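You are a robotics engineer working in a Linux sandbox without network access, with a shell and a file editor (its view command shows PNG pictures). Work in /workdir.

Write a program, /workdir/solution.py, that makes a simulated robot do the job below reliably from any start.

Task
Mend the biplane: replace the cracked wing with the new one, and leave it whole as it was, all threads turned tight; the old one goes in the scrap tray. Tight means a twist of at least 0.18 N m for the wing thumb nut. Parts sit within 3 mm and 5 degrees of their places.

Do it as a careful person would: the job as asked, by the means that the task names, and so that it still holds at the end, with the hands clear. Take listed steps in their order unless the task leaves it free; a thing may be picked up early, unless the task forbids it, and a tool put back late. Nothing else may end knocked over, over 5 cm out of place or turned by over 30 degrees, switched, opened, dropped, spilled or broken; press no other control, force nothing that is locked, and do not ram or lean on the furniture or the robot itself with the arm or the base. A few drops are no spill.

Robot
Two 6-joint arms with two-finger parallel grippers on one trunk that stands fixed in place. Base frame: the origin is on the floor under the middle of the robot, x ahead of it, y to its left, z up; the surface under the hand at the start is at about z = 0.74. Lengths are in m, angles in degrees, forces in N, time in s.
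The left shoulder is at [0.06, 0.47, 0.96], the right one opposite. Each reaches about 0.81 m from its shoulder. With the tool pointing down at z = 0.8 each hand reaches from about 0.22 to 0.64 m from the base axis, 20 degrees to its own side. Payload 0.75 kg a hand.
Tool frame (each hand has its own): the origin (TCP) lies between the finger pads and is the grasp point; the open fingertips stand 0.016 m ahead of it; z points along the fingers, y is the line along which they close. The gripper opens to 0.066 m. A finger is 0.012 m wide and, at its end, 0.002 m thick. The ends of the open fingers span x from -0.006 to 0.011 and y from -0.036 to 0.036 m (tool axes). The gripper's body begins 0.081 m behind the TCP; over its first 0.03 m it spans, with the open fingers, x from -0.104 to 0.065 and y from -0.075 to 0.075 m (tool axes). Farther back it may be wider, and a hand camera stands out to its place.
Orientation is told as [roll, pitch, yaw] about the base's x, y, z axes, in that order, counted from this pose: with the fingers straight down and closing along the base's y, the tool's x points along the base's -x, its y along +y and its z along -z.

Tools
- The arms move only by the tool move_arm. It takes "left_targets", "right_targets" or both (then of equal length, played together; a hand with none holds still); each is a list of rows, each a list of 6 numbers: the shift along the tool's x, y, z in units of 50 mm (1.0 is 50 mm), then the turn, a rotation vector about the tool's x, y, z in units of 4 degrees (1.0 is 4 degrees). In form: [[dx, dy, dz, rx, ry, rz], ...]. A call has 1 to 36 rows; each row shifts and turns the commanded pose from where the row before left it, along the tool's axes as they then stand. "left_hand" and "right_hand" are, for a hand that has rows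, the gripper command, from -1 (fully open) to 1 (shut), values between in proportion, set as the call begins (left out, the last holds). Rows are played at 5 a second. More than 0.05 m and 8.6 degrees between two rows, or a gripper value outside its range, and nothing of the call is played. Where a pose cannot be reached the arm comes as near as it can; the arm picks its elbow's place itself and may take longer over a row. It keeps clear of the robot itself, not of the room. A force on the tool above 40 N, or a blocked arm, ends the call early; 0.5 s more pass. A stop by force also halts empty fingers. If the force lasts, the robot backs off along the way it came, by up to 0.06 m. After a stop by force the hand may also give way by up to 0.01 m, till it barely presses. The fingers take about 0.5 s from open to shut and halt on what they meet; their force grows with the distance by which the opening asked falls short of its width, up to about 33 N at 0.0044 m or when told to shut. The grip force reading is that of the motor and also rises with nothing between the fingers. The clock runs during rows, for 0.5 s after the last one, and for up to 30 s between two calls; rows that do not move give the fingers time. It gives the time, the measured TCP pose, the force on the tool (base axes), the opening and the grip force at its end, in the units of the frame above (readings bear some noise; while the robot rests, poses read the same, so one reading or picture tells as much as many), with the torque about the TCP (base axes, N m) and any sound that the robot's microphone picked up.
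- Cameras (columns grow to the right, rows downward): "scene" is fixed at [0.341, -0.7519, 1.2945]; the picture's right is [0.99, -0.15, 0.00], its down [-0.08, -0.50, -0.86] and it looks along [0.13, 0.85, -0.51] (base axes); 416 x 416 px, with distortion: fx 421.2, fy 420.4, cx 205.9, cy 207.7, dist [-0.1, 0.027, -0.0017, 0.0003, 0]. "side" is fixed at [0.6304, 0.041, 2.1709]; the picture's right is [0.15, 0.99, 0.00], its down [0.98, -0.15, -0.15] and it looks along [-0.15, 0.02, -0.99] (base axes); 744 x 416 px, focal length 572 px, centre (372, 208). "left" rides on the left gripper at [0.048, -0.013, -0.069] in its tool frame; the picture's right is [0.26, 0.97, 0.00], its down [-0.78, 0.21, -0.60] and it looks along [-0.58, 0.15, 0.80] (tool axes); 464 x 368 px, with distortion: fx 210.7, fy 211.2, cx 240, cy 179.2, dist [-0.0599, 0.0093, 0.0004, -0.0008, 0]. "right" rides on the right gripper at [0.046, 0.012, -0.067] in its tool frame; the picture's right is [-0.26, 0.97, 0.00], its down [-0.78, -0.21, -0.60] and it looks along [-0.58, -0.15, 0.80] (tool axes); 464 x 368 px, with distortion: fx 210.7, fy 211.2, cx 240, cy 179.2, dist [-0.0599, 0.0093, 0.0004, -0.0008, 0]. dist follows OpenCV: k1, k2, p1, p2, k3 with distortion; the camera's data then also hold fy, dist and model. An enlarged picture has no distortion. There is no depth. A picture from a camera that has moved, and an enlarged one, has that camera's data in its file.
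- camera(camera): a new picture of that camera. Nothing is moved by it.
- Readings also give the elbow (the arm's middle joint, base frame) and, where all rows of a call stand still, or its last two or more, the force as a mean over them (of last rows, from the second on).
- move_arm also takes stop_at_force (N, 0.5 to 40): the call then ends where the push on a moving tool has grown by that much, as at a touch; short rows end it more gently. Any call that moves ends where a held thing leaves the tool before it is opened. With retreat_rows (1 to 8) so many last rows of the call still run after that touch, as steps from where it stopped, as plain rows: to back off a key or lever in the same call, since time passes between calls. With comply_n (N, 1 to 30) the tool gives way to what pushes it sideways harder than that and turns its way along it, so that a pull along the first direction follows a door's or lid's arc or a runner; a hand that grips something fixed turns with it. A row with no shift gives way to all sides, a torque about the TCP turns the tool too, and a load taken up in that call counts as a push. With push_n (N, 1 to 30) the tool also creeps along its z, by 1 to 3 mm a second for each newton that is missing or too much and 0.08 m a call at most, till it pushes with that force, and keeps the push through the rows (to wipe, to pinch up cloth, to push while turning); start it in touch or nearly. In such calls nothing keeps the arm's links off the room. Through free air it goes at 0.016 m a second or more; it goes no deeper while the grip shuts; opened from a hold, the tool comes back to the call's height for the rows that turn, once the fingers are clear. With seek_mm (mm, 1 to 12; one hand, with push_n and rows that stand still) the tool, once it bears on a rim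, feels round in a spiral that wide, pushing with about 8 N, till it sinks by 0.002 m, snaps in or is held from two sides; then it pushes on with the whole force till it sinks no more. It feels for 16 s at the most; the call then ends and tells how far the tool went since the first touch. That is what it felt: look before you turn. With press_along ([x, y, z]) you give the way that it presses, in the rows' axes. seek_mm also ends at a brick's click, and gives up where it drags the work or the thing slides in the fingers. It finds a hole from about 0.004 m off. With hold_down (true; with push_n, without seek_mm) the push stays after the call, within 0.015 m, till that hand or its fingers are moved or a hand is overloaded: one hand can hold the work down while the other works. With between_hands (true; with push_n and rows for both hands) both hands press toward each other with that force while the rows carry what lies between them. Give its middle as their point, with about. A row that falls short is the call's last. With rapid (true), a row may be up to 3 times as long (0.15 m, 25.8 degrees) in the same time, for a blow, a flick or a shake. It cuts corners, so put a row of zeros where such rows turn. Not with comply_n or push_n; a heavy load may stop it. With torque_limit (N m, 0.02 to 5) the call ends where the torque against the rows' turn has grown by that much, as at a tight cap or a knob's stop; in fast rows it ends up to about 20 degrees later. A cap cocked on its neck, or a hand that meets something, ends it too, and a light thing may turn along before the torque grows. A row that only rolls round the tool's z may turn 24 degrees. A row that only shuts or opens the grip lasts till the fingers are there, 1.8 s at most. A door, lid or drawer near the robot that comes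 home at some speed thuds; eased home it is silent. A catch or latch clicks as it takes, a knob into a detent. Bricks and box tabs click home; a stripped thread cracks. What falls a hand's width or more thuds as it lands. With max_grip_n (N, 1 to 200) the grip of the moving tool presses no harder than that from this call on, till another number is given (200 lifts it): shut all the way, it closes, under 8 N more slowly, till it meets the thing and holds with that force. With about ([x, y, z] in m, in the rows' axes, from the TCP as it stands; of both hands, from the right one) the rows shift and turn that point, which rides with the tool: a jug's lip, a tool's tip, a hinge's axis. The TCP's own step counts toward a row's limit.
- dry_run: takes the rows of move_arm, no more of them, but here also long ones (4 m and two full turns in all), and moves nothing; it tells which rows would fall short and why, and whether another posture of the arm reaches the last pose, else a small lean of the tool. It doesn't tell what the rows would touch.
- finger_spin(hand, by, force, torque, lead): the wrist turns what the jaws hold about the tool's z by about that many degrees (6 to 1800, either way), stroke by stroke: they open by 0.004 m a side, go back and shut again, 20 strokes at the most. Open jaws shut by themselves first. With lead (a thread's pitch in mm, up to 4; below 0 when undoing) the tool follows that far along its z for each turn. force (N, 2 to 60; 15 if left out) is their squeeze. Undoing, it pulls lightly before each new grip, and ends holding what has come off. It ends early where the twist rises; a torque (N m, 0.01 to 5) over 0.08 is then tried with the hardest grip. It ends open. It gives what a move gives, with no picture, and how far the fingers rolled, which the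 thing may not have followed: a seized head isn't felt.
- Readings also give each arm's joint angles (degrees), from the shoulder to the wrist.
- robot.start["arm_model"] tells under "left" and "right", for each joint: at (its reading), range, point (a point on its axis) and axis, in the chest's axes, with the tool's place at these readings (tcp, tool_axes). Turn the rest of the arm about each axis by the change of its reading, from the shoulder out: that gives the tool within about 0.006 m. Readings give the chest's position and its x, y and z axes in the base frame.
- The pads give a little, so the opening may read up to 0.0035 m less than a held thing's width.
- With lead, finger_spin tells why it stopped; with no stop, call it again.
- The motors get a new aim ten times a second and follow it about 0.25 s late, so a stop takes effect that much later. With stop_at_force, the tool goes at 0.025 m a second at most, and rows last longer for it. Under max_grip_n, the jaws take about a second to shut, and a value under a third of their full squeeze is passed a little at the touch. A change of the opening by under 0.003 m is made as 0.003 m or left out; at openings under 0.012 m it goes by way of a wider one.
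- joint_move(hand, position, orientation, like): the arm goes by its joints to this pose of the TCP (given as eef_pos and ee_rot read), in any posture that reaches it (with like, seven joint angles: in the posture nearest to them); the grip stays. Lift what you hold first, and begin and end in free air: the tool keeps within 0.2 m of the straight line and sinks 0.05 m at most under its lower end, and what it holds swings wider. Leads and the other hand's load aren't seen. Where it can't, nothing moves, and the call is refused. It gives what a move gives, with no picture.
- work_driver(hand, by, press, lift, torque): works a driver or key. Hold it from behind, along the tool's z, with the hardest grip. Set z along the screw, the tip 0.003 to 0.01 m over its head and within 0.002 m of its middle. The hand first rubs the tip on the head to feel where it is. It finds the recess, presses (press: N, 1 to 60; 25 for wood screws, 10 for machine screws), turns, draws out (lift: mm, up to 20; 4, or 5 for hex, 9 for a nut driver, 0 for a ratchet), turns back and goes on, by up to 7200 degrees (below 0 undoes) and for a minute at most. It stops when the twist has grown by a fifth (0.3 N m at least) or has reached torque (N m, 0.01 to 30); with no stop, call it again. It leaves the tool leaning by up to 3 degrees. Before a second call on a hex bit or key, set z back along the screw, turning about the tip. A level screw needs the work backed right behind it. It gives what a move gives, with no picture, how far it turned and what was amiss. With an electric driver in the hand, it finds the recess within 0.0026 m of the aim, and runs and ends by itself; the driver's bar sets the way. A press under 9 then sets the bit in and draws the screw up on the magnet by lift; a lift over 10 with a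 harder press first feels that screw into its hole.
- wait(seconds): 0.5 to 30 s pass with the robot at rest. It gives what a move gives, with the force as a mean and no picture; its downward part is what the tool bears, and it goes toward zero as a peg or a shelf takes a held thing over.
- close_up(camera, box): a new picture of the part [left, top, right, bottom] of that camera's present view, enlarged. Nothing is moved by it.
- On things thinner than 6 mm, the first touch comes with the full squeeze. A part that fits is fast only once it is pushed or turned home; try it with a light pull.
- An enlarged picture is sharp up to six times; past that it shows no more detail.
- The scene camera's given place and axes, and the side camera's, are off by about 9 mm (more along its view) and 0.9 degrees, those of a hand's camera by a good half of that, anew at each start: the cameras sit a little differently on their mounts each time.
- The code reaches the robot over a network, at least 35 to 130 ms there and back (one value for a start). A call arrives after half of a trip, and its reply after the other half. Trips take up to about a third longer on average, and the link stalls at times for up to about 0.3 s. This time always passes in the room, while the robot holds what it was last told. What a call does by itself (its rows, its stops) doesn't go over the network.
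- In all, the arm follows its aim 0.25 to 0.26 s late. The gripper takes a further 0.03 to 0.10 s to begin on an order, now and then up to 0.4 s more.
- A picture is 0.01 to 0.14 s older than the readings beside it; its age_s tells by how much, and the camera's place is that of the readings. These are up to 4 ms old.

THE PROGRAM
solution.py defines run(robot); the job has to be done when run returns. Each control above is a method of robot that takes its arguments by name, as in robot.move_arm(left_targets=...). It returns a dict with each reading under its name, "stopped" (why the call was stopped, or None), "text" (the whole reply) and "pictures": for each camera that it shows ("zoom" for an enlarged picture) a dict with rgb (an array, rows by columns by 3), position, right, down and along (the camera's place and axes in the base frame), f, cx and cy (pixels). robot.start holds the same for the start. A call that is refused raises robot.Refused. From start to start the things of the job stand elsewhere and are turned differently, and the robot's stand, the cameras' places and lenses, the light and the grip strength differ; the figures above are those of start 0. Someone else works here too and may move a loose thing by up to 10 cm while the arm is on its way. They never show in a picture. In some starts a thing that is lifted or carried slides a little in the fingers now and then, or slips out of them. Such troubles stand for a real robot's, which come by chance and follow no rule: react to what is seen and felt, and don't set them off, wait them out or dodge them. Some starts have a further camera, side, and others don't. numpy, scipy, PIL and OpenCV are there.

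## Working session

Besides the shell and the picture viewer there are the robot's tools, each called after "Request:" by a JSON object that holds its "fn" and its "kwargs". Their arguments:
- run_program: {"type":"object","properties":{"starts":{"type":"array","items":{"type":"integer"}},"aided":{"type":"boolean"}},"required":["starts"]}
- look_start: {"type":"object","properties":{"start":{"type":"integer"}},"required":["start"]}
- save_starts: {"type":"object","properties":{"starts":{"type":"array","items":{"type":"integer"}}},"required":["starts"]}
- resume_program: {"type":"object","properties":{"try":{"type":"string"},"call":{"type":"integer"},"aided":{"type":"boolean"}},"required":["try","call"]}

Start 0 reads:
time: 0.0
left_eef_pos: [0.3793, 0.3096, 1.026]
left_ee_rot: [0.4, 0.8, -0.1]
left_ft_force: [0.5, 0.3, 0.1]
left_torque: [0.03, -0.03, -0.01]
left_width: 0.0661
left_finger_force: 0.0
left_joint angles: [26.6, 0.6, 0.0, 95.9, 0.1, 84.5, 26.5]
left_elbow: [0.116, 0.4422, 1.2592]
right_eef_pos: [0.3516, -0.0304, 1.0142]
right_ee_rot: [-0.8, 0.6, 0.3]
right_ft_force: [2.3, 2.9, 1.2]
right_torque: [-0.06, 0.04, -0.03]
right_width: 0.0661
right_finger_force: 0.0
right_joint angles: [56.4, 39.5, 0.0, 38.9, 0.1, 102.6, 56.1]
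right_elbow: [0.1908, -0.273, 1.154]
chest position: [-0.0001, 0.0001, 0.9601]
chest axes: [[1.0, 0.0, 0.0], [0.0, 1.0, 0.0], [0.0, 0.0, 1.0]]
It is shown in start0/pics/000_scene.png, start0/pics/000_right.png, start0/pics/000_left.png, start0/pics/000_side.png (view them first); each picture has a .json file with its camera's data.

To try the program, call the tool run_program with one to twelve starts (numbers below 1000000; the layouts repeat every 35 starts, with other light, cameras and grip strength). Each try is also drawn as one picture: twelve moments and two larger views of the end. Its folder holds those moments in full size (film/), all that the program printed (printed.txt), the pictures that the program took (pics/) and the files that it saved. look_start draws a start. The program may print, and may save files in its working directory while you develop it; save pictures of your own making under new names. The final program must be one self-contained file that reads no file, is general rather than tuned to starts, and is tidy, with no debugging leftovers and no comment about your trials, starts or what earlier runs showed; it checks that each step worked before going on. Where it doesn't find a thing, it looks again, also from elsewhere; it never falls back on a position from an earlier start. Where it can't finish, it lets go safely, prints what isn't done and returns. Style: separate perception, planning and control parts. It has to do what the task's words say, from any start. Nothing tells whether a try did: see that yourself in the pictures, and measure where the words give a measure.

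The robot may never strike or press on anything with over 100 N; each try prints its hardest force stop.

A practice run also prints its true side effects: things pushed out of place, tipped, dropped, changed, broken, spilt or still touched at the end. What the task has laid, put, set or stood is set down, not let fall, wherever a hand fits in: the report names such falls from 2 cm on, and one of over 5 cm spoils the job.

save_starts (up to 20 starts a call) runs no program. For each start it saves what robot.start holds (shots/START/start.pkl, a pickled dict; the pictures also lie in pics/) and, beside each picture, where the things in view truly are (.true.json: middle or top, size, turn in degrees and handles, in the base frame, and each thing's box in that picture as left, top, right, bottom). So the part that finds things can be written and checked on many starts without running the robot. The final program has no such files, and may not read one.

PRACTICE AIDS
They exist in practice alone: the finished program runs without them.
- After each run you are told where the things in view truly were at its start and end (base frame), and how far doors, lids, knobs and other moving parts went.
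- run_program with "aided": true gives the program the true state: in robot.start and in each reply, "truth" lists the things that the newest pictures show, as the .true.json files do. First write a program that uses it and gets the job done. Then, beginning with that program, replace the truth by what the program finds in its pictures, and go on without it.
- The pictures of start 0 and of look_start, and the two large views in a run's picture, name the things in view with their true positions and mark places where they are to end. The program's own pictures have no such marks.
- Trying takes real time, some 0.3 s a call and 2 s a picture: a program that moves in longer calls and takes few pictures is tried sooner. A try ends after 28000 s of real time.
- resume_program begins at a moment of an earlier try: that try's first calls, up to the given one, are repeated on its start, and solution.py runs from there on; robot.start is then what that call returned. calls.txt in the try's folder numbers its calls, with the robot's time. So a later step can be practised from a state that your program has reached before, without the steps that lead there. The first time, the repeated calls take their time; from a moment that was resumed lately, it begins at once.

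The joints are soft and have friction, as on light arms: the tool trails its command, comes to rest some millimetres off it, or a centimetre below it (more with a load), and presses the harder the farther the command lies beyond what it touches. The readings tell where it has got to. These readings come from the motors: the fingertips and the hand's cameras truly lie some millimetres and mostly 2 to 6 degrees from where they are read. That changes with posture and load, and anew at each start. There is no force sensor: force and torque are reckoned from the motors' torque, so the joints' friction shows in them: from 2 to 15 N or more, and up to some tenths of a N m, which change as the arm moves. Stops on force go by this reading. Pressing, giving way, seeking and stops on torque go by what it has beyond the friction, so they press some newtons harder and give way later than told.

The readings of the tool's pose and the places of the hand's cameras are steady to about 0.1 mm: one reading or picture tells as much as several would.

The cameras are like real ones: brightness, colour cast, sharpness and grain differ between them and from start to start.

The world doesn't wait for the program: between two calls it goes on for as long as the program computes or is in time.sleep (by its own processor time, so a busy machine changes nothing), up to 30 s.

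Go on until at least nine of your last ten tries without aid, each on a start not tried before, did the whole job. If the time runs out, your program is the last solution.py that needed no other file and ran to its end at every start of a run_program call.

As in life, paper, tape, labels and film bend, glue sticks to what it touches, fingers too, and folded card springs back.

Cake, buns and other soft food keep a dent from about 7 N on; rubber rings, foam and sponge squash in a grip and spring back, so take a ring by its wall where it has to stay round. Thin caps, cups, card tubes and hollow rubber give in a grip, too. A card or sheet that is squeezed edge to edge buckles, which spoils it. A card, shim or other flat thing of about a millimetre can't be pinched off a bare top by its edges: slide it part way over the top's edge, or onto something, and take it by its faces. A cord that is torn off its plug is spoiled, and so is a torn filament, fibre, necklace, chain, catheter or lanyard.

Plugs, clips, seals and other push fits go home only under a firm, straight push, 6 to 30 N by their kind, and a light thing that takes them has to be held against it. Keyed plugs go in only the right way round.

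```bash
cd /workdir; ls -laR . | head -50; cat start0/pics/*.json; nproc; free -g; python3 -V
```

```text
.:
total 16
drwxr-xr-x  4 agent agent 4096 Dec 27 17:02 .
drwxr-xr-x 22 root  root  4096 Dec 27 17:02 ..
drwxr-xr-x  2 agent agent 4096 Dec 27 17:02 pics
drwxr-xr-x  3 agent agent 4096 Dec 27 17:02 start0

./pics:
total 8
drwxr-xr-x 2 agent agent 4096 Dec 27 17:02 .
drwxr-xr-x 4 agent agent 4096 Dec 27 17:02 ..

./start0:
total 12
drwxr-xr-x 3 agent agent 4096 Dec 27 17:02 .
drwxr-xr-x 4 agent agent 4096 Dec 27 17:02 ..
drwxr-xr-x 2 agent agent 4096 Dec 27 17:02 pics

./start0/pics:
total 1136
drwxr-xr-x 2 agent agent   4096 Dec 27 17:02 .
drwxr-xr-x 3 agent agent   4096 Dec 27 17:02 ..
-rw-r--r-- 1 agent agent    275 Jan  1  1970 000_left.json
-rw-r--r-- 1 agent agent 218025 Jan  1  1970 000_left.png
-rw-r--r-- 1 agent agent    279 Jan  1  1970 000_right.json
-rw-r--r-- 1 agent agent 273230 Jan  1  1970 000_right.png
-rw-r--r-- 1 agent agent    273 Jan  1  1970 000_scene.json
-rw-r--r-- 1 agent agent 240322 Jan  1  1970 000_scene.png
-rw-r--r-- 1 agent agent    194 Jan  1  1970 000_side.json
-rw-r--r-- 1 agent agent 400145 Jan  1  1970 000_side.png
{"position": [0.3322, 0.2958, 1.0961], "right": [-0.254, 0.9672, 0.0111], "down": [0.7855, 0.1997, 0.5858], "along": [0.5643, 0.1575, -0.8104], "f": 210.7, "cx": 240.0, "cy": 179.2, "fy": 211.2, "dist": [-0.0599, 0.0093, 0.0004, -0.0008, 0], "model": "radial", "age_s": 0.04}{"position": [0.3057, -0.0182, 1.0824], "right": [0.2506, 0.9679, -0.0144], "down": [0.7834, -0.1941, 0.5904], "along": [0.5686, -0.1593, -0.807], "f": 210.7, "cx": 240.0, "cy": 179.2, "fy": 211.2, "dist": [-0.0599, 0.0093, 0.0004, -0.0008, 0], "model": "radial", "age_s": 0.045}{"position": [0.341, -0.7519, 1.2945], "right": [0.9882, -0.1531, 0.0], "down":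 [-0.0778, -0.5021, -0.8613], "along": [0.1318, 0.8512, -0.5081], "f": 421.2, "cx": 205.9, "cy": 207.7, "fy": 420.4, "dist": [-0.1, 0.027, -0.0017, 0.0003, 0], "model": "radial", "age_s": 0.047}{"position": [0.6304, 0.041, 2.1709], "right": [0.1477, 0.989, 0.0], "down": [0.9778, -0.146, -0.1504], "along": [-0.1487, 0.0222, -0.9886], "f": 571.5, "cx": 372.0, "cy": 208.0, "age_s": 0.089}2
               total        used        free      shared  buff/cache   available
Mem:               3           0           3           0           0           3
Swap:              0           0           0
Python 3.13.15
```

View /workdir/start0/pics/000_scene.png

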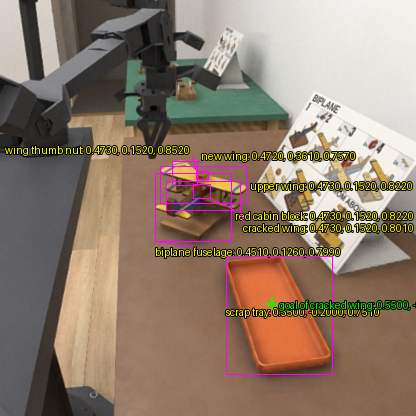

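View /workdir/start0/pics/000_side.png

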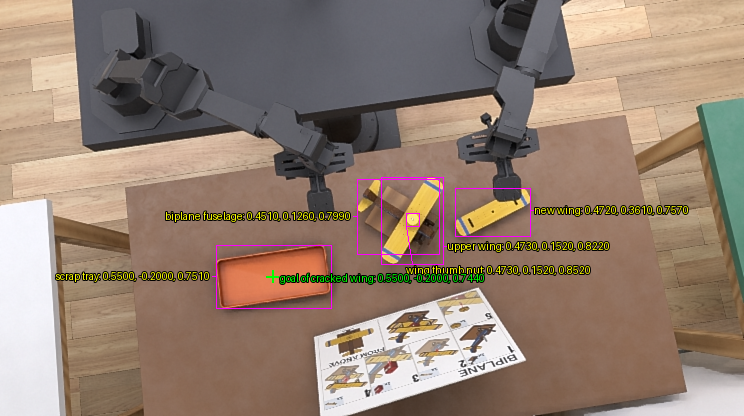

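View /workdir/start0/pics/000_right.png

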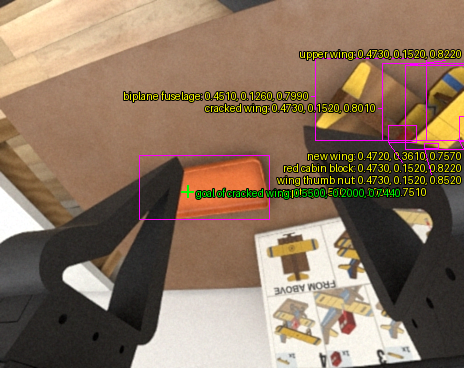

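View /workdir/start0/pics/000_left.png

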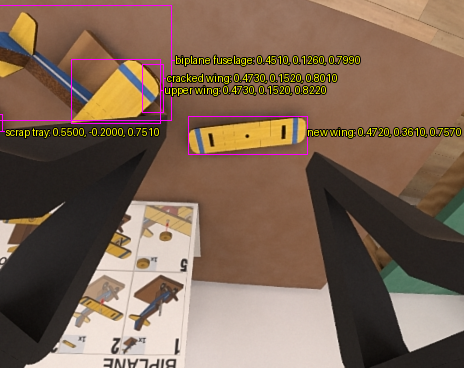

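Request:
{"fn": "save_starts", "kwargs": {"starts": [0,1,2,3,4,5,6,7,8,9,10,11,12,13,14,15,16,17,18,19]}}

```text
shots/0: start.pkl, pics/000_scene.true.json, pics/000_right.true.json, pics/000_left.true.json, pics/000_side.true.json
shots/1: start.pkl, pics/000_scene.true.json, pics/000_right.true.json, pics/000_left.true.json, pics/000_side.true.json
shots/2: start.pkl, pics/000_scene.true.json, pics/000_right.true.json, pics/000_left.true.json, pics/000_side.true.json
shots/3: start.pkl, pics/000_scene.true.json, pics/000_right.true.json, pics/000_left.true.json, pics/000_side.true.json
shots/4: start.pkl, pics/000_scene.true.json, pics/000_right.true.json, pics/000_left.true.json, pics/000_side.true.json
shots/5: start.pkl, pics/000_scene.true.json, pics/000_right.true.json, pics/000_left.true.json, pics/000_side.true.json
shots/6: start.pkl, pics/000_scene.true.json, pics/000_right.true.json, pics/000_left.true.json, pics/000_side.true.json
shots/7: start.pkl, pics/000_scene.true.json, pics/000_right.true.json, pics/000_left.true.json, pics/000_side.true.json
shots/8: start.pkl, pics/000_scene.true.json, pics/000_right.true.json, pics/000_left.true.json, pics/000_side.true.json
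shots/9: start.pkl, pics/000_scene.true.json, pics/000_right.true.json, pics/000_left.true.json, pics/000_side.true.json
shots/10: start.pkl, pics/000_scene.true.json, pics/000_right.true.json, pics/000_left.true.json, pics/000_side.true.json
shots/11: start.pkl, pics/000_scene.true.json, pics/000_right.true.json, pics/000_left.true.json, pics/000_side.true.json
shots/12: start.pkl, pics/000_scene.true.json, pics/000_right.true.json, pics/000_left.true.json, pics/000_side.true.json
shots/13: start.pkl, pics/000_scene.true.json, pics/000_right.true.json, pics/000_left.true.json, pics/000_side.true.json
shots/14: start.pkl, pics/000_scene.true.json, pics/000_right.true.json, pics/000_left.true.json, pics/000_side.true.json
shots/15: start.pkl, pics/000_scene.true.json, pics/000_right.true.json, pics/000_left.true.json, pics/000_side.true.json
shots/16: start.pkl, pics/000_scene.true.json, pics/000_right.true.json, pics/000_left.true.json, pics/000_side.true.json
shots/17: start.pkl, pics/000_scene.true.json, pics/000_right.true.json, pics/000_left.true.json, pics/000_side.true.json
shots/18: start.pkl, pics/000_scene.true.json, pics/000_right.true.json, pics/000_left.true.json, pics/000_side.true.json
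shots/19: start.pkl, pics/000_scene.true.json, pics/000_right.true.json, pics/000_left.true.json, pics/000_side.true.json
```

Request:
{"fn": "save_starts", "kwargs": {"starts": [20,21,22,23,24,25,26,27,28,29,30,31,32,33,34]}}

```text
shots/20: start.pkl, pics/000_scene.true.json, pics/000_right.true.json, pics/000_left.true.json, pics/000_side.true.json
shots/21: start.pkl, pics/000_scene.true.json, pics/000_right.true.json, pics/000_left.true.json, pics/000_side.true.json
shots/22: start.pkl, pics/000_scene.true.json, pics/000_right.true.json, pics/000_left.true.json, pics/000_side.true.json
shots/23: start.pkl, pics/000_scene.true.json, pics/000_right.true.json, pics/000_left.true.json, pics/000_side.true.json
shots/24: start.pkl, pics/000_scene.true.json, pics/000_right.true.json, pics/000_left.true.json, pics/000_side.true.json
shots/25: start.pkl, pics/000_scene.true.json, pics/000_right.true.json, pics/000_left.true.json, pics/000_side.true.json
shots/26: start.pkl, pics/000_scene.true.json, pics/000_right.true.json, pics/000_left.true.json, pics/000_side.true.json
shots/27: start.pkl, pics/000_scene.true.json, pics/000_right.true.json, pics/000_left.true.json, pics/000_side.true.json
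shots/28: start.pkl, pics/000_scene.true.json, pics/000_right.true.json, pics/000_left.true.json, pics/000_side.true.json
shots/29: start.pkl, pics/000_scene.true.json, pics/000_right.true.json, pics/000_left.true.json, pics/000_side.true.json
shots/30: start.pkl, pics/000_scene.true.json, pics/000_right.true.json, pics/000_left.true.json, pics/000_side.true.json
shots/31: start.pkl, pics/000_scene.true.json, pics/000_right.true.json, pics/000_left.true.json, pics/000_side.true.json
shots/32: start.pkl, pics/000_scene.true.json, pics/000_right.true.json, pics/000_left.true.json, pics/000_side.true.json
shots/33: start.pkl, pics/000_scene.true.json, pics/000_right.true.json, pics/000_left.true.json, pics/000_side.true.json
shots/34: start.pkl, pics/000_scene.true.json, pics/000_right.true.json, pics/000_left.true.json, pics/000_side.true.json
```

```bash
cd /workdir; ls -R shots/0; cat shots/0/pics/000_scene.true.json; echo; python3 -c "
import pickle
d=pickle.load(open('shots/0/start.pkl','rb'))
for k,v in d.items():
    if k=='pictures':
        for c,p in v.items(): print(c,{kk:(vv if kk!='rgb' else vv.shape) for kk,vv in p.items()})
    else: print(k,v)
"; pip list 2>/dev/null
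```

```text
shots/0:
pics
start.pkl

shots/0/pics:
000_left.json
000_left.png
000_left.true.json
000_right.json
000_right.png
000_right.true.json
000_scene.json
000_scene.png
000_scene.true.json
000_side.json
000_side.png
000_side.true.json
{"time_s": 0.0, "things": [{"name": "biplane fuselage", "centre": [0.451, 0.126, 0.799], "size": [0.11, 0.196, 0.117], "yaw": 140.0, "tilt": 0, "foot_top_z": [0.74, 0.857], "box": [155, 173, 231, 241]}, {"name": "new wing", "centre": [0.472, 0.361, 0.757], "size": [0.2, 0.046, 0.006], "yaw": -72.0, "tilt": 0, "foot_top_z": [0.754, 0.76], "box": [172, 161, 197, 185]}, {"name": "red cabin block", "centre": [0.473, 0.152, 0.822], "size": [0.024, 0.045, 0.036], "yaw": 140.0, "tilt": 0, "foot_top_z": [0.804, 0.84], "box": [193, 184, 210, 198]}, {"name": "upper wing", "centre": [0.473, 0.152, 0.822], "size": [0.224, 0.046, 0.048], "yaw": 140.0, "tilt": 0, "foot_top_z": [0.798, 0.846], "box": [160, 166, 246, 203]}, {"name": "wing thumb nut", "centre": [0.473, 0.152, 0.852], "size": [0.028, 0.028, 0.013], "yaw": 140.0, "tilt": 0, "foot_top_z": [0.846, 0.859], "box": [196, 171, 208, 179]}, {"name": "cracked wing", "centre": [0.473, 0.152, 0.801], "size": [0.2, 0.046, 0.006], "yaw": 140.0, "tilt": 0, "foot_top_z": [0.798, 0.804], "box": [166, 181, 240, 210]}, {"name": "scrap tray", "top": [0.55, -0.2, 0.744], "size": [0.26, 0.11], "yaw": -90.0}, {"name": "scrap tray", "centre": [0.55, -0.2, 0.751], "size": [0.27, 0.12, 0.022], "yaw": -90.0, "tilt": 0, "foot_top_z": [0.74, 0.762], "box": [226, 256, 332, 374]}]}
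stopped None
text time: 0.0
left_eef_pos: [0.3793, 0.3096, 1.026]
left_ee_rot: [0.4, 0.8, -0.1]
left_ft_force: [0.5, 0.3, 0.1]
left_torque: [0.03, -0.03, -0.01]
left_width: 0.0661
left_finger_force: 0.0
left_joint angles: [26.6, 0.6, 0.0, 95.9, 0.1, 84.5, 26.5]
left_elbow: [0.116, 0.4422, 1.2592]
right_eef_pos: [0.3516, -0.0304, 1.0142]
right_ee_rot: [-0.8, 0.6, 0.3]
right_ft_force: [2.3, 2.9, 1.2]
right_torque: [-0.06, 0.04, -0.03]
right_width: 0.0661
right_finger_force: 0.0
right_joint angles: [56.4, 39.5, 0.0, 38.9, 0.1, 102.6, 56.1]
right_elbow: [0.1908, -0.273, 1.154]
chest position: [-0.0001, 0.0001, 0.9601]
chest axes: [[1.0, 0.0, 0.0], [0.0, 1.0, 0.0], [0.0, 0.0, 1.0]]
time 0.0
left_eef_pos [0.3793, 0.3096, 1.026]
left_ee_rot [0.4, 0.8, -0.1]
left_ft_force [0.5, 0.3, 0.1]
left_torque [0.03, -0.03, -0.01]
left_width 0.0661
left_finger_force 0.0
left_joint angles [26.6, 0.6, 0.0, 95.9, 0.1, 84.5, 26.5]
left_elbow [0.116, 0.4422, 1.2592]
right_eef_pos [0.3516, -0.0304, 1.0142]
right_ee_rot [-0.8, 0.6, 0.3]
right_ft_force [2.3, 2.9, 1.2]
right_torque [-0.06, 0.04, -0.03]
right_width 0.0661
right_finger_force 0.0
right_joint angles [56.4, 39.5, 0.0, 38.9, 0.1, 102.6, 56.1]
right_elbow [0.1908, -0.273, 1.154]
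chest position [-0.0001, 0.0001, 0.9601]
chest axes [[1.0, 0.0, 0.0], [0.0, 1.0, 0.0], [0.0, 0.0, 1.0]]
scene {'position': array([ 0.341 , -0.7519,  1.2945]), 'right': array([ 0.9882, -0.1531,  0.    ]), 'down': array([-0.0778, -0.5021, -0.8613]), 'along': array([ 0.1318,  0.8512, -0.5081]), 'f': 421.2, 'cx': 205.9, 'cy': 207.7, 'fy': 420.4, 'dist': array([-0.1   ,  0.027 , -0.0017,  0.0003,  0.    ]), 'model': 'radial', 'age_s': 0.047, 'rgb': (416, 416, 3)}
right {'position': array([ 0.3057, -0.0182,  1.0824]), 'right': array([ 0.2506,  0.9679, -0.0144]), 'down': array([ 0.7834, -0.1941,  0.5904]), 'along': array([ 0.5686, -0.1593, -0.807 ]), 'f': 210.7, 'cx': 240.0, 'cy': 179.2, 'fy': 211.2, 'dist': array([-0.0599,  0.0093,  0.0004, -0.0008,  0.    ]), 'model': 'radial', 'age_s': 0.045, 'rgb': (368, 464, 3)}
left {'position': array([0.3322, 0.2958, 1.0961]), 'right': array([-0.254 ,  0.9672,  0.0111]), 'down': array([0.7855, 0.1997, 0.5858]), 'along': array([ 0.5643,  0.1575, -0.8104]), 'f': 210.7, 'cx': 240.0, 'cy': 179.2, 'fy': 211.2, 'dist': array([-0.0599,  0.0093,  0.0004, -0.0008,  0.    ]), 'model': 'radial', 'age_s': 0.04, 'rgb': (368, 464, 3)}
side {'position': array([0.6304, 0.041 , 2.1709]), 'right': array([0.1477, 0.989 , 0.    ]), 'down': array([ 0.9778, -0.146 , -0.1504]), 'along': array([-0.1487,  0.0222, -0.9886]), 'f': 571.5, 'cx': 372.0, 'cy': 208.0, 'age_s': 0.089, 'rgb': (416, 744, 3)}
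arm_model {'left': {'at': [26.64, 0.56, 0.0, 95.86, 0.08, 84.52, 26.46], 'range': [[-175.0, 175.0], [-104.0, 70.0], [0.0, 0.0], [2.0, 178.0], [-175.0, 175.0], [-105.0, 126.0], [-175.0, 175.0]], 'point': [[0.06, 0.47, -0.048], [0.06, 0.47, 0.0], [0.06, 0.47, 0.0], [0.1159, 0.442, 0.2994], [0.2935, 0.3529, 0.277], [0.3823, 0.3083, 0.2658], [0.3807, 0.309, 0.1611]], 'axis': [[0.0, 0.0, -1.0], [0.4483, 0.8939, 0.0], [0.0, 0.0, 0.0], [0.4483, 0.8939, 0.0], [-0.8883, 0.4455, 0.1118], [0.4482, 0.8939, -0.0014], [0.0154, -0.0062, 0.9999]], 'slides': [False, False, False, False, False, False, False], 'tcp': [0.3793, 0.3096, 0.0661], 'tool_axes': [[-0.9999, 0.002, 0.0146], [0.0021, 1.0, 0.0061], [-0.0146, 0.0062, -0.9999]]}, 'right': {'at': [56.43, 39.5, 0.0, 38.91, 0.09, 102.57, 56.09], 'range': [[-175.0, 175.0], [-104.0, 70.0], [0.0, 0.0], [2.0, 178.0], [-175.0, 175.0], [-105.0, 126.0], [-175.0, 175.0]], 'point': [[0.06, -0.47, -0.0481], [0.06, -0.47, 0.0], [0.06, -0.47, 0.0], [0.1909, -0.2727, 0.1936], [0.2993, -0.1095, 0.2338], [0.3534, -0.0279, 0.2539], [0.3523, -0.0293, 0.1492]], 'axis': [[0.0, 0.0, 1.0], [-0.8332, 0.553, 0.0], [0.0, 0.0, 0.0], [-0.8332, 0.553, 0.0], [0.5417, 0.8162, 0.201], [-0.8334, 0.5527, 0.0016], [-0.0107, -0.0133, -0.9999]], 'slides': [False, False, False, False, False, False, False], 'tcp': [0.3514, -0.0305, 0.0542], 'tool_axes': [[-0.9999, -0.0053, 0.01], [-0.0055, 0.9999, -0.0132], [-0.0099, -0.0133, -0.9999]]}}
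```

```bash
cd /workdir; python3 -c "
import pickle,json,os
import numpy as np
for s in range(35):
    d=pickle.load(open(f'shots/{s}/start.pkl','rb'))
    T={}
    for c in ['scene','side','left','right']:
        f=f'shots/{s}/pics/000_{c}.true.json'
        if os.path.exists(f):
            for t in json.load(open(f))['things']:
                if 'centre' in t: T[t['name']]=t
    print(s,[k for k in d if k in('scene','side','left','right')],d['left_eef_pos'],d['right_eef_pos'],d['scene']['position'],d['chest position'])
    for n,t in T.items(): print('    ',n,t['centre'],t['size'],t['yaw'],t['tilt'],t['foot_top_z'])
" | head -330; python3 -c "import cv2,scipy,numpy,PIL;print(cv2.__version__,scipy.__version__,numpy.__version__)"; python3 -c "import matplotlib"; python3 -c "import sklearn"; python3 -c "import torch"; which gcc
```

```text
4.12.0 1.16.1 2.3.5Traceback (most recent call last):
  File "<string>", line 12, in <module>
    print(s,[k for k in d if k in('scene','side','left','right')],d['left_eef_pos'],d['right_eef_pos'],d['scene']['position'],d['chest position'])
                                                                                                       ~^^^^^^^^^
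KeyError: 'scene'
Traceback (most recent call last):
  File "<string>", line 1, in <module>
    import matplotlib
ModuleNotFoundError: No module named 'matplotlib'
Traceback (most recent call last):
  File "<string>", line 1, in <module>
    import sklearn
ModuleNotFoundError: No module named 'sklearn'
Traceback (most recent call last):
  File "<string>", line 1, in <module>
    import torch
ModuleNotFoundError: No module named 'torch'
which: no gcc in (/usr/local/sbin:/usr/local/bin:/usr/sbin:/usr/bin:/sbin:/bin)
```

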